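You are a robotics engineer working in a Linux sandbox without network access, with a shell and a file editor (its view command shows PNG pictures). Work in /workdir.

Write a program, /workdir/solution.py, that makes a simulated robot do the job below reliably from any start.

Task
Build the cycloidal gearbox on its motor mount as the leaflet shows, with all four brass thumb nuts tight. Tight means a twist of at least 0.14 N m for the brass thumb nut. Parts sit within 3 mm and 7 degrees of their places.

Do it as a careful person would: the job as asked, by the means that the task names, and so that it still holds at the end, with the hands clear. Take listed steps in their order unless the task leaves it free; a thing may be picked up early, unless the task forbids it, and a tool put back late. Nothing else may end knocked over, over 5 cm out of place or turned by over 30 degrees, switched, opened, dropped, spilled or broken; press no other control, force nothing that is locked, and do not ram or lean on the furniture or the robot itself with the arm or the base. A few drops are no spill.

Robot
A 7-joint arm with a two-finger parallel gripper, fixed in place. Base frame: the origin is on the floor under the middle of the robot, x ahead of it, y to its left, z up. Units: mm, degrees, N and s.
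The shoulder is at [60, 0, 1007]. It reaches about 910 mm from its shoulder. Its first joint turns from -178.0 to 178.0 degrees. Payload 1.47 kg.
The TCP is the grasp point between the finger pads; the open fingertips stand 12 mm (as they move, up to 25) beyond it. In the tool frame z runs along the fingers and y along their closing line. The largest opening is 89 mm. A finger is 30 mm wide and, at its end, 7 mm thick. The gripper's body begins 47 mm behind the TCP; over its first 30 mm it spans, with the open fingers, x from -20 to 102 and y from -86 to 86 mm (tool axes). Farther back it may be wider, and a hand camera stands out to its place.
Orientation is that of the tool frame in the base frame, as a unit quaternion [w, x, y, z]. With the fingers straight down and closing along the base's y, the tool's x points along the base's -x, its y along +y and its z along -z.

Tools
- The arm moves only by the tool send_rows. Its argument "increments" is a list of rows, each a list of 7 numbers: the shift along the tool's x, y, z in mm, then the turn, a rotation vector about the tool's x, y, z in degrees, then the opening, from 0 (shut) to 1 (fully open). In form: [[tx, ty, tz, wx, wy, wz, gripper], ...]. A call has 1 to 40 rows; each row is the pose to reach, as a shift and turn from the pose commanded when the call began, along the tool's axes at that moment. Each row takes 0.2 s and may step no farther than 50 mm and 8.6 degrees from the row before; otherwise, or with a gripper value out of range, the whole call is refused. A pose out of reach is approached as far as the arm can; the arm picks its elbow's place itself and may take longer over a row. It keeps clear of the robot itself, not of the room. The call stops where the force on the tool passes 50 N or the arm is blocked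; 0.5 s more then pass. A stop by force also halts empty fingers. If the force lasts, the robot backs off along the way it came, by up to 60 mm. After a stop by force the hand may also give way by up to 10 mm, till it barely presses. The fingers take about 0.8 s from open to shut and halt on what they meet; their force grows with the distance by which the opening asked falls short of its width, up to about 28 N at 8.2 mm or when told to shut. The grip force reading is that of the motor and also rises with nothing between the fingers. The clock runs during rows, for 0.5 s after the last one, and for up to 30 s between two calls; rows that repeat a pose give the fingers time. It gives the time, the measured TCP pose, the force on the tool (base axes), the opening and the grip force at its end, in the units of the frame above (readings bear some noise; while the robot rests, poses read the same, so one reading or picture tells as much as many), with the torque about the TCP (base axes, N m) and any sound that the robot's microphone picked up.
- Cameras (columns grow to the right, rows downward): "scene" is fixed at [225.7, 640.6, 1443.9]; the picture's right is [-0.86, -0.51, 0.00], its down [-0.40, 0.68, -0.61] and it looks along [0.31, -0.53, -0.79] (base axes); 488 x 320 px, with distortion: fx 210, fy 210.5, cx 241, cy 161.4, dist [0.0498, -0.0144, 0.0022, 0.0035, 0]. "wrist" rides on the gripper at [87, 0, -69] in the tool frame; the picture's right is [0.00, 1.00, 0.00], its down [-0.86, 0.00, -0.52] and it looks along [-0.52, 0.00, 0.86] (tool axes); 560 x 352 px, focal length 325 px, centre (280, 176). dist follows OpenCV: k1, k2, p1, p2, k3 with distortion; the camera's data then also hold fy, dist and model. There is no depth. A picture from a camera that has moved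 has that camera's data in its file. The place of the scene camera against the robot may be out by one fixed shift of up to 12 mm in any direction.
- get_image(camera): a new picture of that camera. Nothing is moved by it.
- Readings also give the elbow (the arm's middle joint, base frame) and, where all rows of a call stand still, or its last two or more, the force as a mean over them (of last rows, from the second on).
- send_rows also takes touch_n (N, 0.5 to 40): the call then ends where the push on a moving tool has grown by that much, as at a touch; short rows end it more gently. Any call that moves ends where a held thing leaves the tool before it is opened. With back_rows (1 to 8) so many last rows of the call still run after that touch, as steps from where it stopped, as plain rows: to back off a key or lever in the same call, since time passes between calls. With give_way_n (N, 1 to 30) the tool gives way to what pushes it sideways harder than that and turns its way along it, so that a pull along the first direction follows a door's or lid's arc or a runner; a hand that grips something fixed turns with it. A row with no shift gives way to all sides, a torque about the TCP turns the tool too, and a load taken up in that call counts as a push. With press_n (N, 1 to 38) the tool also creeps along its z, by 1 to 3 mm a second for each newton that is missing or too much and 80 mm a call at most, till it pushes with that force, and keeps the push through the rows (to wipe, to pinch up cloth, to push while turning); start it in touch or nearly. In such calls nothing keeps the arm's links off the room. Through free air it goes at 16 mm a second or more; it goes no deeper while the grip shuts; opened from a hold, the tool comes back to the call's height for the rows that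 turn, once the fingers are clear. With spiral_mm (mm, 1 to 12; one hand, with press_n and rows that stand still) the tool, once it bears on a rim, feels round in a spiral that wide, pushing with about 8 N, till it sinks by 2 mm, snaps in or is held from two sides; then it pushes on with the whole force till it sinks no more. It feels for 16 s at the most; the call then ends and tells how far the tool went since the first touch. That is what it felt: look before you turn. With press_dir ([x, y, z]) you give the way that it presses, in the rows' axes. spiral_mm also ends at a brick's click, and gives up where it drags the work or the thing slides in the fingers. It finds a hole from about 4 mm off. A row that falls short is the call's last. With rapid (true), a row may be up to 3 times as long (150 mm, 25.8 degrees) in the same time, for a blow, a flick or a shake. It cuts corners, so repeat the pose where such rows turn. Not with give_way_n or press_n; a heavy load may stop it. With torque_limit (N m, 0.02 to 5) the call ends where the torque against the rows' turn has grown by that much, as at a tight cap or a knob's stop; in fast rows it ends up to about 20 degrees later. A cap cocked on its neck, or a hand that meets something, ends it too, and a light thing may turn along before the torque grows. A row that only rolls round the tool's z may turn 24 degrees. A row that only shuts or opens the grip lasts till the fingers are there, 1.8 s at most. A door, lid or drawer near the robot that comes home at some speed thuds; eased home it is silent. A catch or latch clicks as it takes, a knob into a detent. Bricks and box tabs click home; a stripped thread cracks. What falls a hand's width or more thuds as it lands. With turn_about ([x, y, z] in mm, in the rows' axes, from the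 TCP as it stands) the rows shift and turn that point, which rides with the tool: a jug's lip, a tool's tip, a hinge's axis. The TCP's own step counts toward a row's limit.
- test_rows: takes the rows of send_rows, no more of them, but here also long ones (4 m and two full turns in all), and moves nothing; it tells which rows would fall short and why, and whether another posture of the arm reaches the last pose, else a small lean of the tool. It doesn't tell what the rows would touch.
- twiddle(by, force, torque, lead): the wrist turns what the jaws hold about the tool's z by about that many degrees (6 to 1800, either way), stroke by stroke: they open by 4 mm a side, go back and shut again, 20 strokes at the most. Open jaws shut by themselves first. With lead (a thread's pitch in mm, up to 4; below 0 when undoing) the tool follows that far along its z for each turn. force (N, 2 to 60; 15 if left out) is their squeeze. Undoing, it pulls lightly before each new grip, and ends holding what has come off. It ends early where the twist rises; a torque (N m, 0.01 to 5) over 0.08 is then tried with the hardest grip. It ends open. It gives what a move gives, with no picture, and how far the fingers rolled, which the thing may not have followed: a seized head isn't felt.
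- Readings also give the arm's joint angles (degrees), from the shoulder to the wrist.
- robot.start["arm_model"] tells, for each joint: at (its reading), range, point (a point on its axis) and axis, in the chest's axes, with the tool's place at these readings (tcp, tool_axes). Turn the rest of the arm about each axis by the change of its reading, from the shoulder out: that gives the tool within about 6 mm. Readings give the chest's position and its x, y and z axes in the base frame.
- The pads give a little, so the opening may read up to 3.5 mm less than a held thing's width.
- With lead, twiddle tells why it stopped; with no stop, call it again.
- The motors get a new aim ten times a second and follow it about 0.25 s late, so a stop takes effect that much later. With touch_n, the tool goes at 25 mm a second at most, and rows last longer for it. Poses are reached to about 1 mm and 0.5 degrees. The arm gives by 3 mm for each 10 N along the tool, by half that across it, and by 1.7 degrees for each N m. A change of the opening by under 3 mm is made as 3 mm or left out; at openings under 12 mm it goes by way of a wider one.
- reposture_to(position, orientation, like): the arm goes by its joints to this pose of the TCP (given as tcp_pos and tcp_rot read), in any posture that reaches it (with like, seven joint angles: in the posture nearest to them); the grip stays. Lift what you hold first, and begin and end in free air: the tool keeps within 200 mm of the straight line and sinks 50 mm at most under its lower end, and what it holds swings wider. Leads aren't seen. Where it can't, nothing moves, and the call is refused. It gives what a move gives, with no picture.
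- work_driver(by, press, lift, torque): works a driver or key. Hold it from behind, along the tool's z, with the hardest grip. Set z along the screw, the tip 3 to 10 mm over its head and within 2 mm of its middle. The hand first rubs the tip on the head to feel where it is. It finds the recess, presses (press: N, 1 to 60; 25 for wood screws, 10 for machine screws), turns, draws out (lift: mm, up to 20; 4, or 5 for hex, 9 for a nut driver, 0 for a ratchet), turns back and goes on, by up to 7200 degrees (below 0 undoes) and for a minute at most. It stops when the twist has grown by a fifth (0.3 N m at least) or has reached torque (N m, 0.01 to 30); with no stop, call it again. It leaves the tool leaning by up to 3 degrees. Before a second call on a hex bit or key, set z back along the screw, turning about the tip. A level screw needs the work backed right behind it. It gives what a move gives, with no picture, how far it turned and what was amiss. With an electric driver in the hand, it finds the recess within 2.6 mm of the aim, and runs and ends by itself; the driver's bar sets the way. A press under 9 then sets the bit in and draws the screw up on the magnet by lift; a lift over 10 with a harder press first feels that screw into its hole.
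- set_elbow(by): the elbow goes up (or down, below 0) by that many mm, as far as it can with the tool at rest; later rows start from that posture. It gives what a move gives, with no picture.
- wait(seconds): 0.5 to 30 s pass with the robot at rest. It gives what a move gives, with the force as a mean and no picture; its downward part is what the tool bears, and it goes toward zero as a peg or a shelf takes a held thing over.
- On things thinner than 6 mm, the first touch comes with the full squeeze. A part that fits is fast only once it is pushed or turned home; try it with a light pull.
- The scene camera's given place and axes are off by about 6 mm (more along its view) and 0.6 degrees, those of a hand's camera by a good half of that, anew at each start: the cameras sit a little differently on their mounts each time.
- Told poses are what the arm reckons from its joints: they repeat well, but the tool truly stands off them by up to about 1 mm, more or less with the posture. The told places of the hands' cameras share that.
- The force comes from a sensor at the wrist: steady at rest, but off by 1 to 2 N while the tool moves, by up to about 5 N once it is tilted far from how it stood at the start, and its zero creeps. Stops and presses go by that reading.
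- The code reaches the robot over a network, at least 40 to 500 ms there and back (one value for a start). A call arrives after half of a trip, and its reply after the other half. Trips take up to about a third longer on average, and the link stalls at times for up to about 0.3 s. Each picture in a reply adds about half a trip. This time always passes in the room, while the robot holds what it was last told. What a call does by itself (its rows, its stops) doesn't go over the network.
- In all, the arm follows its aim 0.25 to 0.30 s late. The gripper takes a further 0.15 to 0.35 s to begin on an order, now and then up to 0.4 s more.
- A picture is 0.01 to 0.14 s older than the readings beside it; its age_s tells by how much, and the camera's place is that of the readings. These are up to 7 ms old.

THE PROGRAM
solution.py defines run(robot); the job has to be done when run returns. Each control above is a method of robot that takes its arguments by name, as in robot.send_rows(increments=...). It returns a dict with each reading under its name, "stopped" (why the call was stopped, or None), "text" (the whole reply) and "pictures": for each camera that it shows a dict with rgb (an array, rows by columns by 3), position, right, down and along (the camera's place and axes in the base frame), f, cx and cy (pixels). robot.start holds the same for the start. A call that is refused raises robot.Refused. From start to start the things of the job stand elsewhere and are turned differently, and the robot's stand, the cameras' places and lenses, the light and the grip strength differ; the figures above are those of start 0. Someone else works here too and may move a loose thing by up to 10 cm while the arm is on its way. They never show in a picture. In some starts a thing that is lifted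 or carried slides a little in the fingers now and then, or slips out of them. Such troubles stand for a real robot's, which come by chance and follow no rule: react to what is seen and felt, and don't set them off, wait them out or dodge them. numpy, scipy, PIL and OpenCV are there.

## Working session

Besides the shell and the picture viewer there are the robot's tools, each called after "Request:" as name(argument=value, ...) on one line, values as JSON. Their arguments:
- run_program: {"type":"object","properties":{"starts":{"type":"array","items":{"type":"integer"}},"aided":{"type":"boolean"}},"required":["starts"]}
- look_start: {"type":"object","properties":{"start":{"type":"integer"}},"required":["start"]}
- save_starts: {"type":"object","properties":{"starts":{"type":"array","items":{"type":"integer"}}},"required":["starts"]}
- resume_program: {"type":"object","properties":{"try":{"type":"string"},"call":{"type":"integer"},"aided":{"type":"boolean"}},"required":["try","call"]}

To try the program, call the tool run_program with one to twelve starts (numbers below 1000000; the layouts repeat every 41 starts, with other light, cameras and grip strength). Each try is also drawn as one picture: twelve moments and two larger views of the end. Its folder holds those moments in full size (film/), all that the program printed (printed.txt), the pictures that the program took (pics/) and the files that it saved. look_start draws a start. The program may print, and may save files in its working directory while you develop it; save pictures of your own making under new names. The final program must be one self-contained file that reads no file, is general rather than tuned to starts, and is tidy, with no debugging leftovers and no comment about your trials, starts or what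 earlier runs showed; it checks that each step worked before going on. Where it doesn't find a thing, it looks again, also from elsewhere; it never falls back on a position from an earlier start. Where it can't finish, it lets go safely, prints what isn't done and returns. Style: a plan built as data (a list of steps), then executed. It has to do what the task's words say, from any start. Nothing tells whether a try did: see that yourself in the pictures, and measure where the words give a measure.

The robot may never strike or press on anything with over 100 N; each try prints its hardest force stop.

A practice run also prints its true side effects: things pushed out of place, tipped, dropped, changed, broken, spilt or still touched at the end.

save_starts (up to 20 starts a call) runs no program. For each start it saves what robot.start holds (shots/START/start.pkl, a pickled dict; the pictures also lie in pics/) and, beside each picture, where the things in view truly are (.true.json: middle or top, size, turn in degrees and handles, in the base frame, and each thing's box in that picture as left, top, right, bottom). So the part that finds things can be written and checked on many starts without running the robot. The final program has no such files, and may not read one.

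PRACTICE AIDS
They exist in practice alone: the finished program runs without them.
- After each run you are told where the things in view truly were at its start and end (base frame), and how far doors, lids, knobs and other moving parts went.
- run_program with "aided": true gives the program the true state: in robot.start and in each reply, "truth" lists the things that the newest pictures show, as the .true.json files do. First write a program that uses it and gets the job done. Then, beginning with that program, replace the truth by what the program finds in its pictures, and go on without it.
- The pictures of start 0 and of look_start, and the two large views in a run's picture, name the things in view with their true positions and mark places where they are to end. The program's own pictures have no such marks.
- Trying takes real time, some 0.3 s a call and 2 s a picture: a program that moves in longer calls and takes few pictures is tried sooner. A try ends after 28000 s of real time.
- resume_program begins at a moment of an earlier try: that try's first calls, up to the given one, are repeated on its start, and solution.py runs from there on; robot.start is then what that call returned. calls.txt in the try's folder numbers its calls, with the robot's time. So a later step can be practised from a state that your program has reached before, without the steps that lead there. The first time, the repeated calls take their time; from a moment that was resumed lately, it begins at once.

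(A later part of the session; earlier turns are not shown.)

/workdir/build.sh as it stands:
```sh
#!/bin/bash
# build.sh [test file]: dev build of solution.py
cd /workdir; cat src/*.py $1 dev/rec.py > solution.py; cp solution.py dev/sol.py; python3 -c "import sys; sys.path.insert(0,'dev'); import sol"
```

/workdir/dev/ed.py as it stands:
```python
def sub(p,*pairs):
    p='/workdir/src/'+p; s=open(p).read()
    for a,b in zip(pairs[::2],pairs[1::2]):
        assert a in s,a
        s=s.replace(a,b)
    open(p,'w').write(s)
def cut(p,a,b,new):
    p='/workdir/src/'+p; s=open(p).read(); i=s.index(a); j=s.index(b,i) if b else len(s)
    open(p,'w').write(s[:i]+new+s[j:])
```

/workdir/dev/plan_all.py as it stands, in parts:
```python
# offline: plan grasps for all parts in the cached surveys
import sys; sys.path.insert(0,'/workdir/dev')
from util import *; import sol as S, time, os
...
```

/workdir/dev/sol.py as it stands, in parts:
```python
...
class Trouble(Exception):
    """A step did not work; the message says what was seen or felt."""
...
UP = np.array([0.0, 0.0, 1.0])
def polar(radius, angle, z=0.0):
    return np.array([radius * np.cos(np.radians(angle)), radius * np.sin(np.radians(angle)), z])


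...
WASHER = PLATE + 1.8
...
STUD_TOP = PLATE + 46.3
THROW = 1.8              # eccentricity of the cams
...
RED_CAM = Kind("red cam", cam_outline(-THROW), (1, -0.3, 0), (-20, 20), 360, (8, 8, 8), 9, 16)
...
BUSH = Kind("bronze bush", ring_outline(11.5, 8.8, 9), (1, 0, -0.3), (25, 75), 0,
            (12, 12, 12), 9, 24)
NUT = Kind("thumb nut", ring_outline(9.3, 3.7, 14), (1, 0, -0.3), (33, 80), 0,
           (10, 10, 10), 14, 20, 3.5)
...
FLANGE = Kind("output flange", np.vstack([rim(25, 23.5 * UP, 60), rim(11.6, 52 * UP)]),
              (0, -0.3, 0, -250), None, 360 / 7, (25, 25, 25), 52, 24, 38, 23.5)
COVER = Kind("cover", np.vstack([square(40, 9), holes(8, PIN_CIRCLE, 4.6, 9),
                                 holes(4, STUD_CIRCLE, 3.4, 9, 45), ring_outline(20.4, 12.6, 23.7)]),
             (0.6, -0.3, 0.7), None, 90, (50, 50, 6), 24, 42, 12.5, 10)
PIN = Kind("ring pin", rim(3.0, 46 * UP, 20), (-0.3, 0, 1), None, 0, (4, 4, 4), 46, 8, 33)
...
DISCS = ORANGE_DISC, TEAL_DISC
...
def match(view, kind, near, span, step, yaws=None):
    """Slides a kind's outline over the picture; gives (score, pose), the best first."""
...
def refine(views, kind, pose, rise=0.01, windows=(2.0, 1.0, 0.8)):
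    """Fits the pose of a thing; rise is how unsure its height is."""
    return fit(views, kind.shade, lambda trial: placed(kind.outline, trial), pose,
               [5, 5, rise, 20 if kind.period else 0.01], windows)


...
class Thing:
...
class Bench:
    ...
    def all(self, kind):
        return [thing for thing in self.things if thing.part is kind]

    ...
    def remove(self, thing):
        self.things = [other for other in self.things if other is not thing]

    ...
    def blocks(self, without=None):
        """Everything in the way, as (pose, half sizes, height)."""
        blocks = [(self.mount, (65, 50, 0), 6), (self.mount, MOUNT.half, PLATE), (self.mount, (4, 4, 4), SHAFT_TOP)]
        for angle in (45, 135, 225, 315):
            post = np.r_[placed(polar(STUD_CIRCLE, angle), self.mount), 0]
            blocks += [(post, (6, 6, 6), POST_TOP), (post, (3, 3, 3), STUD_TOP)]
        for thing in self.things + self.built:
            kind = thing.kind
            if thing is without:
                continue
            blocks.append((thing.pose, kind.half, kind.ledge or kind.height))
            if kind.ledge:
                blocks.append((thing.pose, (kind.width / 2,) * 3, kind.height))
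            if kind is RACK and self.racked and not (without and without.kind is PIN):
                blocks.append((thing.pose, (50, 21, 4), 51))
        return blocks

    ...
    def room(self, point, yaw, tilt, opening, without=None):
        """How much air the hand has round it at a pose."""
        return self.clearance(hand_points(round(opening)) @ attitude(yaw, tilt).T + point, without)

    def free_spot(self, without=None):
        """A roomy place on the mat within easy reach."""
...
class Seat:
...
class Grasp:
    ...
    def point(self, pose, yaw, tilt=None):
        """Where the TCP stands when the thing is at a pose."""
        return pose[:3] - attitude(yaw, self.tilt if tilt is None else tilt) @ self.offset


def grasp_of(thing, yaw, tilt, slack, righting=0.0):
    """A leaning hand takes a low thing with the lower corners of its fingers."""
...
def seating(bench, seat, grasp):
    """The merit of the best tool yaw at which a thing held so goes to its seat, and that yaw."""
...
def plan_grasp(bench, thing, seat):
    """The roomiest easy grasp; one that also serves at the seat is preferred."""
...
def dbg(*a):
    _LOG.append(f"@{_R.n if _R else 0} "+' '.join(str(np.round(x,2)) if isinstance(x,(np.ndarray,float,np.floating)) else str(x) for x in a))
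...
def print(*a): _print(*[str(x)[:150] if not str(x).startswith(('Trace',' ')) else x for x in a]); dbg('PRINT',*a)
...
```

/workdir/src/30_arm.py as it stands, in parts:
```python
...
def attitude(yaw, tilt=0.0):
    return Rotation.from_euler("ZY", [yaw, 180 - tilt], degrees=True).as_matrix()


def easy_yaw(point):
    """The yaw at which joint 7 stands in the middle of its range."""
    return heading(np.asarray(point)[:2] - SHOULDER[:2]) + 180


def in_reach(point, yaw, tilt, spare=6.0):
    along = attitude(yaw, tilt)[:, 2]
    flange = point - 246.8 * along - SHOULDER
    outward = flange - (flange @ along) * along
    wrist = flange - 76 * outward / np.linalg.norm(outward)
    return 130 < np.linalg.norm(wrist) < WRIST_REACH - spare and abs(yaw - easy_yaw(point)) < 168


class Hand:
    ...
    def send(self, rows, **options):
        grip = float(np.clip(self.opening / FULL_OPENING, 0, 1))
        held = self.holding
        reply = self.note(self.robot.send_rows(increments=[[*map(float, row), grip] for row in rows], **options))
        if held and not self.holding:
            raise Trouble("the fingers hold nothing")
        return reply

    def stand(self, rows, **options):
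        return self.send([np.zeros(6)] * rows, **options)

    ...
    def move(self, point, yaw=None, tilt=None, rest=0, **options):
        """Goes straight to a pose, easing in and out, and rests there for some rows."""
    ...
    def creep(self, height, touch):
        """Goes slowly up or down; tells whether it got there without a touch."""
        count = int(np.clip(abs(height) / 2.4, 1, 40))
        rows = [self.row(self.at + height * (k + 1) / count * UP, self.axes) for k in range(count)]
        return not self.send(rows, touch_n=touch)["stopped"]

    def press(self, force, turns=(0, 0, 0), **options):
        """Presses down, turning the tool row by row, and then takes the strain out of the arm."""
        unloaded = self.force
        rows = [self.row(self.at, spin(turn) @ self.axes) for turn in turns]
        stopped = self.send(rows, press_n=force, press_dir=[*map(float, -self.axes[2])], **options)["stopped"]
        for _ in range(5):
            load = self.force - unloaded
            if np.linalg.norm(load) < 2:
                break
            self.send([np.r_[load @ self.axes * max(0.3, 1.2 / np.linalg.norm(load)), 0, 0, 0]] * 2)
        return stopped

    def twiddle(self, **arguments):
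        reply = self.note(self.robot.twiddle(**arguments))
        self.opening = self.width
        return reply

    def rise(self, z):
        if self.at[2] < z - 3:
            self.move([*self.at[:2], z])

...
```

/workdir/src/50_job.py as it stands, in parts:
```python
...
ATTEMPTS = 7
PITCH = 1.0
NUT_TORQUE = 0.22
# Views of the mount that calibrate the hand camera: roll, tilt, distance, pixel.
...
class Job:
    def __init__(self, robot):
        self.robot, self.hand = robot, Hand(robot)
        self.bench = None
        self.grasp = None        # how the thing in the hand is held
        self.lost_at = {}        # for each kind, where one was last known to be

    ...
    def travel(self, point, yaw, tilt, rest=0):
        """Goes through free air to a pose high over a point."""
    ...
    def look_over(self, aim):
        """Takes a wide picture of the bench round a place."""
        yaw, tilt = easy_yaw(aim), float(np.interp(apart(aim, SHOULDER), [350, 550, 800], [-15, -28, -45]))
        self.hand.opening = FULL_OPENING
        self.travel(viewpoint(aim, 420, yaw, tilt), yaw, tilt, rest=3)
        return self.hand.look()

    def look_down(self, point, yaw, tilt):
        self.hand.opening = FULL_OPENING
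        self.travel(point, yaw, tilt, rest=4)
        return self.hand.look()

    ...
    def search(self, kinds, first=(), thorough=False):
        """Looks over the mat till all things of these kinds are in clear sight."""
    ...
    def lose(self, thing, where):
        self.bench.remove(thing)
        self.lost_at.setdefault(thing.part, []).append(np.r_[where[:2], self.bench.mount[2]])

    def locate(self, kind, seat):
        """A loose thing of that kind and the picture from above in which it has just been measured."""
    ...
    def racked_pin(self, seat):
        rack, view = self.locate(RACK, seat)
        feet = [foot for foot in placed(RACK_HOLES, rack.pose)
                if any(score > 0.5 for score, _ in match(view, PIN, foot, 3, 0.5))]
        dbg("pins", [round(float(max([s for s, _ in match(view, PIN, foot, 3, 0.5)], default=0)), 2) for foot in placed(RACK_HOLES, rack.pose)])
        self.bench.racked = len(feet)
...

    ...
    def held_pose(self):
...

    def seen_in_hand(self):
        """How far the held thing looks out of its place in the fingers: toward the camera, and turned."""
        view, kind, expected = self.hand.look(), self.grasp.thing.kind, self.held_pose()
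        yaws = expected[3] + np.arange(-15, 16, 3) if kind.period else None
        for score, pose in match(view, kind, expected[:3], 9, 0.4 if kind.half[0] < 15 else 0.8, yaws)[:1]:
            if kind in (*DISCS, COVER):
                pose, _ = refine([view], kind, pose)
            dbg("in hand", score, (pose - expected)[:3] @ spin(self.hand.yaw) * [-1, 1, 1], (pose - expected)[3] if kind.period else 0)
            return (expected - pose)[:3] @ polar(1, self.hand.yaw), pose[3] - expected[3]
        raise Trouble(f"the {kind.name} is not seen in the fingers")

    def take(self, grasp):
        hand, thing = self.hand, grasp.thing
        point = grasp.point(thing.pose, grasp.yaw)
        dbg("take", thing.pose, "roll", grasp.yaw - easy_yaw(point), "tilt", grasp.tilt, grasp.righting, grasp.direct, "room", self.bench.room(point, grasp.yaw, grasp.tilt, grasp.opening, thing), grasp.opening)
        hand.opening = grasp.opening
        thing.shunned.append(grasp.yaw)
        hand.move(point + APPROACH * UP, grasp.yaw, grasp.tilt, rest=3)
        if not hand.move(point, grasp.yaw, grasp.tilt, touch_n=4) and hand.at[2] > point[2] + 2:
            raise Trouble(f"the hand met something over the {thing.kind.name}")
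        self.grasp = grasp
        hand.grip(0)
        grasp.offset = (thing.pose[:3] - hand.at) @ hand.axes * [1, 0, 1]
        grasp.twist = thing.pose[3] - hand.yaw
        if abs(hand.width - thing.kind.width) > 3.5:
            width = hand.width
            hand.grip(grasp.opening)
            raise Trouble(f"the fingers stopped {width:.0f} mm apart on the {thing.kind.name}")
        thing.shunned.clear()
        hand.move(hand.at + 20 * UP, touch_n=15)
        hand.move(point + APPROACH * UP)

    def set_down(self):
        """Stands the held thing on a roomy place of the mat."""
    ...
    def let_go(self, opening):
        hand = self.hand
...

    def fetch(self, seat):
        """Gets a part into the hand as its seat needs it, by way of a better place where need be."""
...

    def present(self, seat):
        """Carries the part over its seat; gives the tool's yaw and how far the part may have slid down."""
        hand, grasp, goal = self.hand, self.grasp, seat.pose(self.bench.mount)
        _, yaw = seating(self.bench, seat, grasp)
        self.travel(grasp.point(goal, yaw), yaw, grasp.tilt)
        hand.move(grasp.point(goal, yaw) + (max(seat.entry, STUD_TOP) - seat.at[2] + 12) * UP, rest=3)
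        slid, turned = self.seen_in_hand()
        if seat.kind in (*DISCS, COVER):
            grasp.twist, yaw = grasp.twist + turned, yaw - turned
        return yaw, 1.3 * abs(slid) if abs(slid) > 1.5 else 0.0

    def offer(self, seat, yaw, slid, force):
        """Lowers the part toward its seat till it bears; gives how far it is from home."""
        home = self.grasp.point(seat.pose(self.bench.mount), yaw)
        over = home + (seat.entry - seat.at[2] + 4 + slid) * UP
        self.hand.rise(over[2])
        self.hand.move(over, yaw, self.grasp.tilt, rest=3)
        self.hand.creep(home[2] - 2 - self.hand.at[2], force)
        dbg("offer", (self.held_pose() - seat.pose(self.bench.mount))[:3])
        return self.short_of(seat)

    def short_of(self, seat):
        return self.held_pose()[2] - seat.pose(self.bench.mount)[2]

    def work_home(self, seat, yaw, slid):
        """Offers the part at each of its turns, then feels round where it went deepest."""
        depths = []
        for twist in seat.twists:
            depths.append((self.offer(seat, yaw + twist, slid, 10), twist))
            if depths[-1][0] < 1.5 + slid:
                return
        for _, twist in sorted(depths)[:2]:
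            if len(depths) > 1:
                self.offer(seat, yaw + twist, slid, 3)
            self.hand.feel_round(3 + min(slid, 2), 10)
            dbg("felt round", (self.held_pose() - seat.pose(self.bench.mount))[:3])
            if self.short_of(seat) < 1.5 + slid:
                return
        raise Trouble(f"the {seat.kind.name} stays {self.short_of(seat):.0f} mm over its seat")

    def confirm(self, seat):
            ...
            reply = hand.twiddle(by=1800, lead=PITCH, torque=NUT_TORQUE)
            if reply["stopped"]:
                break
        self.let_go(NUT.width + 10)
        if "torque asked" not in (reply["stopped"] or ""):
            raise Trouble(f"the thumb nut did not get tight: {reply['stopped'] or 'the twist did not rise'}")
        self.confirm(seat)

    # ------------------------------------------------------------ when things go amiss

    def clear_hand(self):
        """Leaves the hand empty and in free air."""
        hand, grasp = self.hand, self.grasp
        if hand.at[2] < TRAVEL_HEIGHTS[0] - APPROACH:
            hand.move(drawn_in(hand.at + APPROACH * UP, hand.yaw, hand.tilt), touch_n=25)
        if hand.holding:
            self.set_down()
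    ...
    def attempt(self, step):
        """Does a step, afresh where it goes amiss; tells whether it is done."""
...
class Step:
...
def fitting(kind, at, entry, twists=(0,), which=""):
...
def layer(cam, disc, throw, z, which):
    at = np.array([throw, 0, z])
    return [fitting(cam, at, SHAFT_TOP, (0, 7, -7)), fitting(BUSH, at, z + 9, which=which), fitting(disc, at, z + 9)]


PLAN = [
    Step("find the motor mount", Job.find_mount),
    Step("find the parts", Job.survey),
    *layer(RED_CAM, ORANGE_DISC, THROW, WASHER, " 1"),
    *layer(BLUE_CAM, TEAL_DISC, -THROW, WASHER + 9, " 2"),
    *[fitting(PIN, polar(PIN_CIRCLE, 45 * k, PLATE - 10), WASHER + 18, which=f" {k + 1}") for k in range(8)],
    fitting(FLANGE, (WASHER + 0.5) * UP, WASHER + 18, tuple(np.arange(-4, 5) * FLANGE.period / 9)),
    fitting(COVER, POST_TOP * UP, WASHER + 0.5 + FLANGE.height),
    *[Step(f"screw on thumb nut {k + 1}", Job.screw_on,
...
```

```bash
cd /workdir && python3 - <<'E'
import sys; sys.path.insert(0,'/workdir/dev')
from ed import *
cut('30_arm.py','    def press','    def twiddle','''    def press(self, force, rows, **options):
        """Presses down for a while, and then takes the strain out of the arm."""
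        unloaded = self.force
        stopped = self.stand(rows, press_n=force, press_dir=[*map(float, -self.axes[2])], **options)["stopped"]
        for _ in range(0 if stopped else 5):
            load = self.force - unloaded
            if np.linalg.norm(load) < 2:
                break
            self.send([np.r_[load @ self.axes * max(0.3, 1.2 / np.linalg.norm(load)), 0, 0, 0]] * 2)
        return stopped or ""

''')
cut('50_job.py','    def seen_in_hand','    def take(','')
cut('50_job.py','    def present(','    # ------------------------------------------------------------ when','''    def present(self, seat):
        """Carries the part over its seat and gives the tool's yaw. A large part may have turned on the way."""
        hand, grasp, goal = self.hand, self.grasp, seat.pose(self.bench.mount)
        _, yaw = seating(self.bench, seat, grasp)
        self.travel(grasp.point(goal, yaw), yaw, grasp.tilt)
        self.presented = seat
        hand.move(grasp.point(goal, yaw) + (max(seat.entry, STUD_TOP) - seat.at[2] + 12) * UP, rest=2)
        if seat.kind in (*DISCS, COVER):
            view, held = hand.look(), self.held_pose()
            for score, pose in match(view, seat.kind, held[:3], 9, 0.8, held[3] + np.arange(-21, 22, 3))[:1]:
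                turned = refine([view], seat.kind, pose, rise=3)[0][3] - held[3]
                dbg("in hand", score, refine([view], seat.kind, pose, rise=3)[0] - held)
                if score > 0.3:
                    grasp.twist, yaw = grasp.twist + turned, yaw - turned
        return yaw

    def short_of(self, seat):
        return self.held_pose()[2] - seat.pose(self.bench.mount)[2]

    def offer(self, seat, yaw):
        """Lowers the part toward its seat till it bears; gives how far it is from home."""
        hand, home = self.hand, self.grasp.point(seat.pose(self.bench.mount), yaw)
        over = np.r_[home[:2], min(hand.at[2] + 4.5, home[2] + seat.entry - seat.at[2] + 8)]
        hand.rise(over[2])
        hand.move(over, yaw, self.grasp.tilt, rest=3)
        hand.creep(home[2] - 2 - hand.at[2], 6)
        dbg("offer", (self.held_pose() - seat.pose(self.bench.mount))[:3])
        return self.short_of(seat)

    def work_home(self, seat, yaw):
        """Offers the part at each of its turns, then presses and feels round where it went deepest."""
        depths = []
        for twist in seat.twists:
            depths.append((self.offer(seat, yaw + twist), twist))
            if depths[-1][0] < SLIDE:
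                break
        for _, twist in sorted(depths)[:3]:
            if abs(self.hand.yaw - yaw - twist) > 1:
                self.offer(seat, yaw + twist)
            if self.short_of(seat) > 1.2:
                self.hand.press(PUSH, 9)
                dbg("pressed", (self.held_pose() - seat.pose(self.bench.mount))[:3])
            for width in (3, 4.5):
                if self.short_of(seat) > SLIDE:
                    dbg("spiral", self.hand.press(PUSH, 3, spiral_mm=width)[18:40], (self.held_pose() - seat.pose(self.bench.mount))[:3])
            if self.short_of(seat) <= SLIDE:
                return yaw + twist
        raise Trouble(f"the {seat.kind.name} stays {self.short_of(seat):.0f} mm over its seat")

    def sits(self, seat):
        """Whether the part is seen in its place; if so it counts as built."""
        hand, goal = self.hand, seat.pose(self.bench.mount)
        yaws = goal[3] + np.array([-4, 0, 4]) if seat.kind.period else None
        for look in (hand.look, lambda: self.look_down(goal, easy_yaw(goal), -15)):
            view = look()
            hits = match(view, seat.kind, goal[:3], 2.5, 0.5, yaws)
            dbg("confirm", [(round(float(s), 2), (p - goal)[:2].round(1)) for s, p in hits[:1]], (refine([view], seat.kind, goal)[0] - goal)[3])
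            if any(score > 0.4 for score, _ in hits):
                self.bench.built.append(Thing(seat.kind, goal))
                return True
        return False

    def fit_part(self, *stages):
        """Takes a part through its stages, of which the last is its seat."""
        seat = stages[-1]
        if self.presented is seat and self.sits(seat):
            return
        self.fetch(seat)
        yaw = self.present(seat)
        for stage in stages:
            yaw = self.work_home(stage, yaw)
        self.bench.remove(self.grasp.thing)
        self.let_go(seat.kind.width + 6)
        if not self.sits(seat):
            raise Trouble(f"the {seat.kind.name} is not seen in its place")

    def screw_on(self, seat):
        hand, on_thread = self.hand, seat.entry - seat.at[2] - 1
        self.fetch(seat)
        if self.offer(seat, self.present(seat)) > on_thread:
            felt = hand.press(8, 3, spiral_mm=3)
            dbg("spiral", felt[18:40], (self.held_pose() - seat.pose(self.bench.mount))[:3])
            if self.short_of(seat) > on_thread and "held from two sides" not in felt:
                raise Trouble("the thumb nut does not find its stud")
        self.bench.remove(self.grasp.thing)
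        self.grasp = None
        for _ in range(4):
            reply = hand.twiddle(by=1800, lead=PITCH, torque=NUT_TORQUE)
            dbg("twiddle", reply.get("fingers rolled"), hand.at[2])
            if reply["stopped"]:
                break
        self.let_go(NUT.width + 10)
        if "torque asked" not in (reply["stopped"] or ""):
            raise Trouble(f"the thumb nut did not get tight: {reply['stopped'] or 'the twist did not rise'}")
        if not self.sits(seat):
            raise Trouble("the thumb nut is not seen in its place")

''')
sub('50_job.py',"PITCH = 1.0\n","PUSH = 10.0\nSLIDE = 4.5              # so far a part may hang lower in the fingers than it was gripped\nPITCH = 1.0\n",
"        self.lost_at = {} ","        self.presented = None    # the last seat to which a part was brought\n        self.lost_at = {} ",
"SHAFT_TOP, (0, 7, -7))","SHAFT_TOP)",
"    fitting(FLANGE, (WASHER + 0.5) * UP, WASHER + 18, tuple(np.arange(-4, 5) * FLANGE.period / 9)),\n",
"""    Step("fit output flange", Job.fit_part,
         (Seat(FLANGE, np.array([-THROW, 0, WASHER + 9]), WASHER + 18, tuple(np.arange(-4, 5) * FLANGE.period / 9)),
          Seat(FLANGE, (WASHER + 0.5) * UP, WASHER + 9, (0, 3, -3)))),
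""")
E
cat > dev/t_exp.py <<'E'

_run0=run
def lay(job,kind):
    seat=[s.arguments[-1] for s in PLAN[2:] if s.arguments[-1].kind is kind][0]; h=job.hand
    th=job.racked_pin(seat) if kind is PIN else job.locate(kind,seat)[0]
    t,rt=(25,-88) if kind in(PIN,FLANGE) else (10,-72)
    gs=[grasp_of(th,y,t,14) for y in easy_yaw(th.pose)+np.arange(-150,151,15)]
    g=max(gs,key=lambda g:min(15,job.bench.room(g.point(th.pose,g.yaw),g.yaw,t,g.opening,th))+100*in_reach(g.point(th.pose,g.yaw)+60*UP,g.yaw,t)-abs(g.yaw-easy_yaw(th.pose))/100)
    g.offset=g.offset+polar({PIN:0,FLANGE:0}.get(kind,12),g.yaw)@attitude(g.yaw,t)
    job.take(g); place=job.bench.free_spot(th); yaw=easy_yaw(place)+15
    job.travel(place,yaw,t+rt); h.move(place+70*UP,rest=1); h.creep(-60,2); dbg('laid',h.at); job.let_go(kind.width+14); job.lose(th,h.at); h.look()
    return seat
def run(robot):
    job=Job(robot); me=round(robot.start['tcp_pos'][0])
    if me==452:
        for s in PLAN[:2]: job.attempt(s)
        for kind in (PIN,NUT,BUSH,RED_CAM,FLANGE):
            try:
                seat=lay(job,kind); job.look_down(job.hand.at,easy_yaw(job.hand.at),0)
                job.search([kind],job.lost_at.pop(kind))
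                th=[t for t in job.bench.all(kind) if t.kind.upright]
                if th:
                    th[0].score=2; job.take(plan_grasp(job.bench,job.locate(kind,seat)[0],seat)); job.set_down(); job.hand.look()
            except Trouble as e: print(e); job.clear_hand()
        job.look_over(job.bench.mount[:3])
    elif me==ME12:
        for s in PLAN[:16]:
            if not job.attempt(s): return
        a,b=PLAN[16].arguments; job.fetch(b); yaw=job.present(b); job.hand.look(); b.entry=a.entry; a.at[2]=b.at[2]
        d=[]
        for t in range(-27,27,3): job.hand.rise(job.hand.at[2]+22-job.short_of(a)); d.append(round(job.offer(a,yaw+t),1))
        print(*d); t0=-27+3*int(np.argmin(d)); d=[]
        for t in np.arange(t0-9,t0+10,1.5): job.hand.rise(job.hand.at[2]+22-job.short_of(a)); d.append(round(job.offer(b,yaw+t),1))
        print(t0,*d)
    else: _run0(robot)
E
python3 -c "
import pickle; print('ME12=%d'%round(pickle.load(open('/workdir/shots/12/start.pkl','rb'))['tcp_pos'][0]))" >> dev/t_exp.py; tail -1 dev/t_exp.py; ./build.sh dev/t_exp.py
```

```text
ME12=371
```

Request:
run_program(starts=[26,12,7,22,2,10], aided=true)

```text
start 26: the program ran to its end; ended at 209 s after 89 calls; force stops 0; side effects: none; picture: runs/020_start26/film.png
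truly, at the start (base frame, mm): red cam middle [600.0, 383.0, 744.0], turned -173.0 degrees; bronze bush middle [445.0, 172.0, 744.0], turned -139.0 degrees; orange lobed disc middle [546.0, 235.0, 744.0], turned -102.0 degrees; blue cam middle [420.0, 343.0, 744.0], turned 71.0 degrees; bronze bush middle [458.0, 86.0, 744.0], turned -180.0 degrees; teal lobed disc middle [371.0, 144.0, 744.0], turned -7.0 degrees; dark output flange middle [369.0, 571.0, 766.0], turned -53.0 degrees; square gearbox cover middle [225.0, 334.0, 752.0], turned 47.0 degrees; brass thumb nut middle [183.0, 494.0, 747.0], turned 168.0 degrees; brass thumb nut middle [388.0, 504.0, 747.0], turned -98.0 degrees; brass thumb nut middle [255.0, 479.0, 747.0], turned 67.0 degrees; brass thumb nut middle [477.0, 347.0, 747.0], turned -25.0 degrees; gearbox leaflet middle [628.0, 553.0, 873.0], turned -42.0 degrees; black relay middle [693.0, 134.0, 757.0], turned 47.0 degrees
truly, at the end (base frame, mm): red cam middle [600.0, 383.0, 744.0], turned -173.0 degrees; orange lobed disc middle [546.0, 235.0, 744.0], turned -102.0 degrees; blue cam middle [420.0, 343.0, 744.0], turned 71.0 degrees; bronze bush middle [495.0, 327.0, 744.0], turned 78.0 degrees; teal lobed disc middle [371.0, 144.0, 744.0], turned -7.0 degrees; steel ring pin middle [184.0, 613.0, 768.0], turned -16.0 degrees; steel ring pin middle [213.0, 605.0, 768.0], turned -16.0 degrees; steel ring pin middle [242.0, 596.0, 768.0], turned -16.0 degrees; steel ring pin middle [271.0, 588.0, 768.0], turned -16.0 degrees; steel ring pin middle [193.0, 643.0, 768.0], turned -16.0 degrees; steel ring pin middle [222.0, 635.0, 768.0], turned -16.0 degrees; steel ring pin middle [251.0, 627.0, 768.0], turned -16.0 degrees; steel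 ring pin middle [52.0, 526.0, 744.0], turned 14.0 degrees; dark output flange middle [369.0, 571.0, 766.0], turned -53.0 degrees; square gearbox cover middle [225.0, 334.0, 752.0], turned 47.0 degrees; brass thumb nut middle [183.0, 494.0, 747.0], turned 168.0 degrees
the fingers hold nothing
the fingers hold nothing
the arm did not get to [599. 384. 950. 160.   0.]: out of reach
the arm did not get to [369. 572. 950. 240.   0.]: out of reach
real s 152 cpu 35

start 12: the program ran to its end; ended at 750 s after 416 calls; force stops 0; side effects: gb flange is still touched; picture: runs/020_start12/film.png
truly, at the start (base frame, mm): red cam middle [645.0, -218.0, 744.0], turned -6.0 degrees; bronze bush middle [440.0, -419.0, 744.0], turned -48.0 degrees; orange lobed disc middle [286.0, -88.0, 744.0], turned -165.0 degrees; bronze bush middle [307.0, -410.0, 744.0], turned -154.0 degrees; teal lobed disc middle [299.0, -336.0, 744.0], turned 62.0 degrees; steel ring pin middle [556.0, 69.0, 768.0], turned -85.0 degrees; steel ring pin middle [559.0, 39.0, 768.0], turned -85.0 degrees; steel ring pin middle [561.0, 9.0, 768.0], turned -85.0 degrees; steel ring pin middle [564.0, -21.0, 768.0], turned -85.0 degrees; steel ring pin middle [588.0, 72.0, 768.0], turned -85.0 degrees; steel ring pin middle [591.0, 42.0, 768.0], turned -85.0 degrees; steel ring pin middle [593.0, 12.0, 768.0], turned -85.0 degrees; steel ring pin middle [596.0, -18.0, 768.0], turned -85.0 degrees; dark output flange middle [320.0, -189.0, 766.0], turned -126.0 degrees; square gearbox cover middle [403.0, 58.0, 752.0], turned -117.0 degrees; brass thumb nut middle [408.0, 179.0, 747.0], turned -87.0 degrees
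truly, at the end (base frame, mm): orange lobed disc middle [488.0, -150.0, 807.0], turned -138.0 degrees; teal lobed disc middle [489.0, -148.0, 816.0], turned 148.0 degrees; steel ring pin middle [465.0, -172.0, 813.0], turned -135.0 degrees; steel ring pin middle [510.0, -126.0, 813.0], turned -137.0 degrees; steel ring pin middle [519.0, -150.0, 813.0], turned -90.0 degrees; steel ring pin middle [510.0, -173.0, 813.0], turned -134.0 degrees; steel ring pin middle [487.0, -182.0, 813.0], turned -124.0 degrees; dark output flange middle [487.0, -150.0, 830.0], turned -135.0 degrees; square gearbox cover middle [403.0, 58.0, 752.0], turned -117.0 degrees; brass thumb nut middle [585.0, -110.0, 747.0], turned -144.0 degrees; brass thumb nut middle [353.0, -92.0, 747.0], turned 46.0 degrees; wooden pin block middle [576.0, 25.0, 750.0], turned -85.0 degrees; gearbox leaflet middle [776.0, -80.0, 873.0], turned -92.0 degrees
8.5 8.6 8.5 8.6 8.7 8.7 8.8 8.5 17.1 17.7 17.6 17.7 17.5 17.5 17.4 17.6 17.3 17.6
-27 17.6 17.6 17.4 17.5 17.5 17.4 17.4 17.4 17.5 17.5 16.9 7.5 1.1
real s 840 cpu 37

start 7: the program ran to its end; ended at 1565 s after 612 calls; force stops 0; side effects: none; picture: runs/020_start7/film.png
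truly, at the start (base frame, mm): red cam middle [819.0, 162.0, 744.0], turned -68.0 degrees; bronze bush middle [764.0, 322.0, 744.0], turned -34.0 degrees; orange lobed disc middle [684.0, 297.0, 744.0], turned 122.0 degrees; blue cam middle [851.0, 284.0, 744.0], turned 1.0 degrees; bronze bush middle [590.0, 202.0, 744.0], turned 91.0 degrees; teal lobed disc middle [626.0, 128.0, 744.0], turned 18.0 degrees; square gearbox cover middle [460.0, 319.0, 752.0], turned 102.0 degrees; brass thumb nut middle [354.0, 521.0, 747.0], turned -111.0 degrees; brass thumb nut middle [288.0, 505.0, 747.0], turned -153.0 degrees; brass thumb nut middle [380.0, 392.0, 747.0], turned -171.0 degrees; brass thumb nut middle [654.0, 452.0, 747.0], turned 96.0 degrees
truly, at the end (base frame, mm): dark output flange middle [592.0, 379.0, 830.0], turned -153.0 degrees; square gearbox cover middle [592.0, 379.0, 840.0], turned 45.0 degrees; brass thumb nut middle [535.0, 380.0, 845.0], turned -136.0 degrees; brass thumb nut middle [432.0, 314.0, 747.0], turned -145.0 degrees; brass thumb nut middle [380.0, 392.0, 747.0], turned -171.0 degrees; brass thumb nut middle [648.0, 380.0, 845.0], turned 42.0 degrees; wooden pin block middle [483.0, 497.0, 750.0], turned -60.0 degrees
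fit blue cam: the fingers hold nothing
screw on thumb nut 2: the thumb nut did not get tight: it turns too hard, or the strokes slip, at about 0.21 N m
screw on thumb nut 2: the thumb nut does not find its stud
screw on thumb nut 2: the thumb nut does not find its stud
screw on thumb nut 2: the thumb nut does not find its stud
screw on thumb nut 2: the thumb nut does not find its stud
screw on thumb nut 2: the thumb nut does not find its stud
screw on thumb nut 2: the thumb nut does not find its stud
Not done: screw on thumb nut 2; screw on thumb nut 3; screw on thumb nut 4
real s 1640 cpu 52

start 22: the program ran to its end; ended at 1565 s after 438 calls; force stops 0; side effects: none; picture: runs/020_start22/film.png
truly, at the start (base frame, mm): red cam middle [572.0, 67.0, 744.0], turned -95.0 degrees; bronze bush middle [752.0, 2.0, 744.0], turned -48.0 degrees; orange lobed disc middle [522.0, -202.0, 744.0], turned 2.0 degrees; blue cam middle [486.0, -32.0, 744.0], turned 160.0 degrees; bronze bush middle [689.0, -147.0, 744.0], turned 73.0 degrees; teal lobed disc middle [782.0, -126.0, 744.0], turned 70.0 degrees; steel ring pin middle [353.0, 0.0, 768.0], turned 3.0 degrees; steel ring pin middle [383.0, 1.0, 768.0], turned 3.0 degrees; steel ring pin middle [413.0, 3.0, 768.0], turned 3.0 degrees; steel ring pin middle [443.0, 5.0, 768.0], turned 3.0 degrees; steel ring pin middle [351.0, 32.0, 768.0], turned 3.0 degrees; steel ring pin middle [381.0, 33.0, 768.0], turned 3.0 degrees; steel ring pin middle [411.0, 35.0, 768.0], turned 3.0 degrees; steel ring pin middle [441.0, 37.0, 768.0], turned 3.0 degrees; dark output flange middle [807.0, 107.0, 766.0], turned 5.0 degrees; square gearbox cover middle [323.0, -116.0, 752.0], turned -139.0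 degrees
truly, at the end (base frame, mm): steel ring pin middle [632.0, -13.0, 813.0], turned 0.0 degrees; steel ring pin middle [623.0, 10.0, 813.0], turned 45.0 degrees; steel ring pin middle [577.0, -36.0, 813.0], turned -45.0 degrees; steel ring pin middle [600.0, -45.0, 813.0], turned 0.0 degrees; steel ring pin middle [623.0, -36.0, 813.0], turned -45.0 degrees; dark output flange middle [600.0, -13.0, 830.0], turned -3.0 degrees; square gearbox cover middle [600.0, -13.0, 840.0], turned -90.0 degrees; brass thumb nut middle [640.0, -53.0, 845.0], turned -39.0 degrees; brass thumb nut middle [560.0, 27.0, 845.0], turned 48.0 degrees; brass thumb nut middle [560.0, -53.0, 845.0], turned -118.0 degrees; wooden pin block middle [397.0, 18.0, 750.0], turned 3.0 degrees; gearbox leaflet middle [612.0, 286.0, 873.0], turned 1.0 degrees; black relay middle [1045.0, 35.0, 757.0], turned 92.0 degrees
fit bronze bush 2: the fingers hold nothing
The gearbox is built and its four thumb nuts are tight.
real s 1528 cpu 45

start 2: the program ran to its end; ended at 1517 s after 436 calls; force stops 0; side effects: none; picture: runs/020_start2/film.png
truly, at the start (base frame, mm): red cam middle [559.0, -426.0, 744.0], turned -95.0 degrees; bronze bush middle [720.0, -157.0, 744.0], turned 71.0 degrees; orange lobed disc middle [713.0, -339.0, 744.0], turned 167.0 degrees; blue cam middle [479.0, -277.0, 744.0], turned -172.0 degrees; bronze bush middle [540.0, -167.0, 744.0], turned 44.0 degrees; teal lobed disc middle [582.0, -295.0, 744.0], turned 59.0 degrees; steel ring pin middle [724.0, 21.0, 768.0], turned -102.0 degrees; steel ring pin middle [718.0, -9.0, 768.0], turned -102.0 degrees; steel ring pin middle [712.0, -38.0, 768.0], turned -102.0 degrees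; steel ring pin middle [706.0, -68.0, 768.0], turned -102.0 degrees; steel ring pin middle [756.0, 14.0, 768.0], turned -102.0 degrees; steel ring pin middle [750.0, -15.0, 768.0], turned -102.0 degrees; steel ring pin middle [744.0, -45.0, 768.0], turned -102.0 degrees; steel ring pin middle [737.0, -74.0, 768.0], turned -102.0 degrees; dark output flange middle [726.0, -226.0, 766.0], turned 100.0 degrees; square gearbox cover middle [516.0, 150.0, 752.0], turned 112.0 degrees
truly, at the end (base frame, mm): steel ring pin middle [614.0, -122.0, 813.0], turned -145.0 degrees; steel ring pin middle [605.0, -100.0, 813.0], turned -91.0 degrees; steel ring pin middle [614.0, -77.0, 813.0], turned -155.0 degrees; steel ring pin middle [669.0, -100.0, 813.0], turned -99.0 degrees; steel ring pin middle [660.0, -122.0, 813.0], turned -145.0 degrees; steel ring pin middle [637.0, -132.0, 813.0], turned -97.0 degrees; dark output flange middle [637.0, -99.0, 830.0], turned 109.0 degrees; square gearbox cover middle [637.0, -99.0, 840.0], turned 90.0 degrees; brass thumb nut middle [677.0, -60.0, 845.0], turned -69.0 degrees; brass thumb nut middle [677.0, -140.0, 845.0], turned 59.0 degrees; brass thumb nut middle [597.0, -140.0, 845.0], turned 150.0 degrees; brass thumb nut middle [597.0, -60.0, 845.0], turned -126.0 degrees; wooden pin block middle [731.0, -26.0, 750.0], turned -102.0 degrees; gearbox leaflet middle [940.0, -37.0, 873.0], turned -80.0 degrees; black relay middle [685.0, -545.0, 757.0], turned 2.0 degrees
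The gearbox is built and its four thumb nuts are tight.
real s 1758 cpu 41

start 10: the program ran to its end; ended at 1622 s after 485 calls; force stops 0; side effects: none; picture: runs/020_start10/film.png
truly, at the start (base frame, mm): red cam middle [837.0, 255.0, 744.0], turned -7.0 degrees; bronze bush middle [658.0, 269.0, 744.0], turned 48.0 degrees; orange lobed disc middle [427.0, 202.0, 744.0], turned -81.0 degrees; blue cam middle [551.0, 455.0, 744.0], turned 19.0 degrees; bronze bush middle [536.0, 225.0, 744.0], turned -123.0 degrees; teal lobed disc middle [624.0, 71.0, 744.0], turned -91.0 degrees; steel ring pin middle [387.0, 563.0, 768.0], turned -46.0 degrees; steel ring pin middle [408.0, 541.0, 768.0], turned -46.0 degrees; steel ring pin middle [429.0, 520.0, 768.0], turned -46.0 degrees; steel ring pin middle [450.0, 498.0, 768.0], turned -46.0 degrees; steel ring pin middle [410.0, 585.0, 768.0], turned -46.0 degrees; steel ring pin middle [431.0, 564.0, 768.0], turned -46.0 degrees; steel ring pin middle [452.0, 542.0, 768.0], turned -46.0 degrees; steel ring pin middle [473.0, 521.0, 768.0], turned -46.0 degrees; dark output flange middle [606.0, 179.0, 766.0], turned 64.0 degrees; square gearbox cover middle [380.0, 408.0, 752.0], turned -4.0 degrees
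truly, at the end (base frame, mm): teal lobed disc middle [555.0, 346.0, 815.0], turned -78.0 degrees; steel ring pin middle [556.0, 312.0, 813.0], turned -110.0 degrees; steel ring pin middle [534.0, 322.0, 813.0], turned -45.0 degrees; steel ring pin middle [524.0, 344.0, 813.0], turned -91.0 degrees; steel ring pin middle [534.0, 367.0, 813.0], turned -53.0 degrees; steel ring pin middle [557.0, 377.0, 813.0], turned -99.0 degrees; steel ring pin middle [580.0, 367.0, 813.0], turned -52.0 degrees; steel ring pin middle [589.0, 344.0, 813.0], turned -100.0 degrees; steel ring pin middle [579.0, 322.0, 813.0], turned -54.0 degrees; dark output flange middle [556.0, 345.0, 830.0], turned 50.0 degrees; square gearbox cover middle [557.0, 345.0, 840.0], turned -45.0 degrees; brass thumb nut middle [500.0, 344.0, 845.0], turned -38.0 degrees; brass thumb nut middle [556.0, 288.0, 845.0], turned 154.0 degrees; brass thumb nut middle [613.0, 344.0, 845.0], turned -143.0 degrees; wooden pin block middle [430.0, 542.0, 750.0], turned -46.0 degrees; gearbox leaflet middle [805.0, 544.0, 873.0], turned -45.0 degrees
fit orange disc: the hand met something over the orange disc
The gearbox is built and its four thumb nuts are tight.
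real s 2465 cpu 45
```

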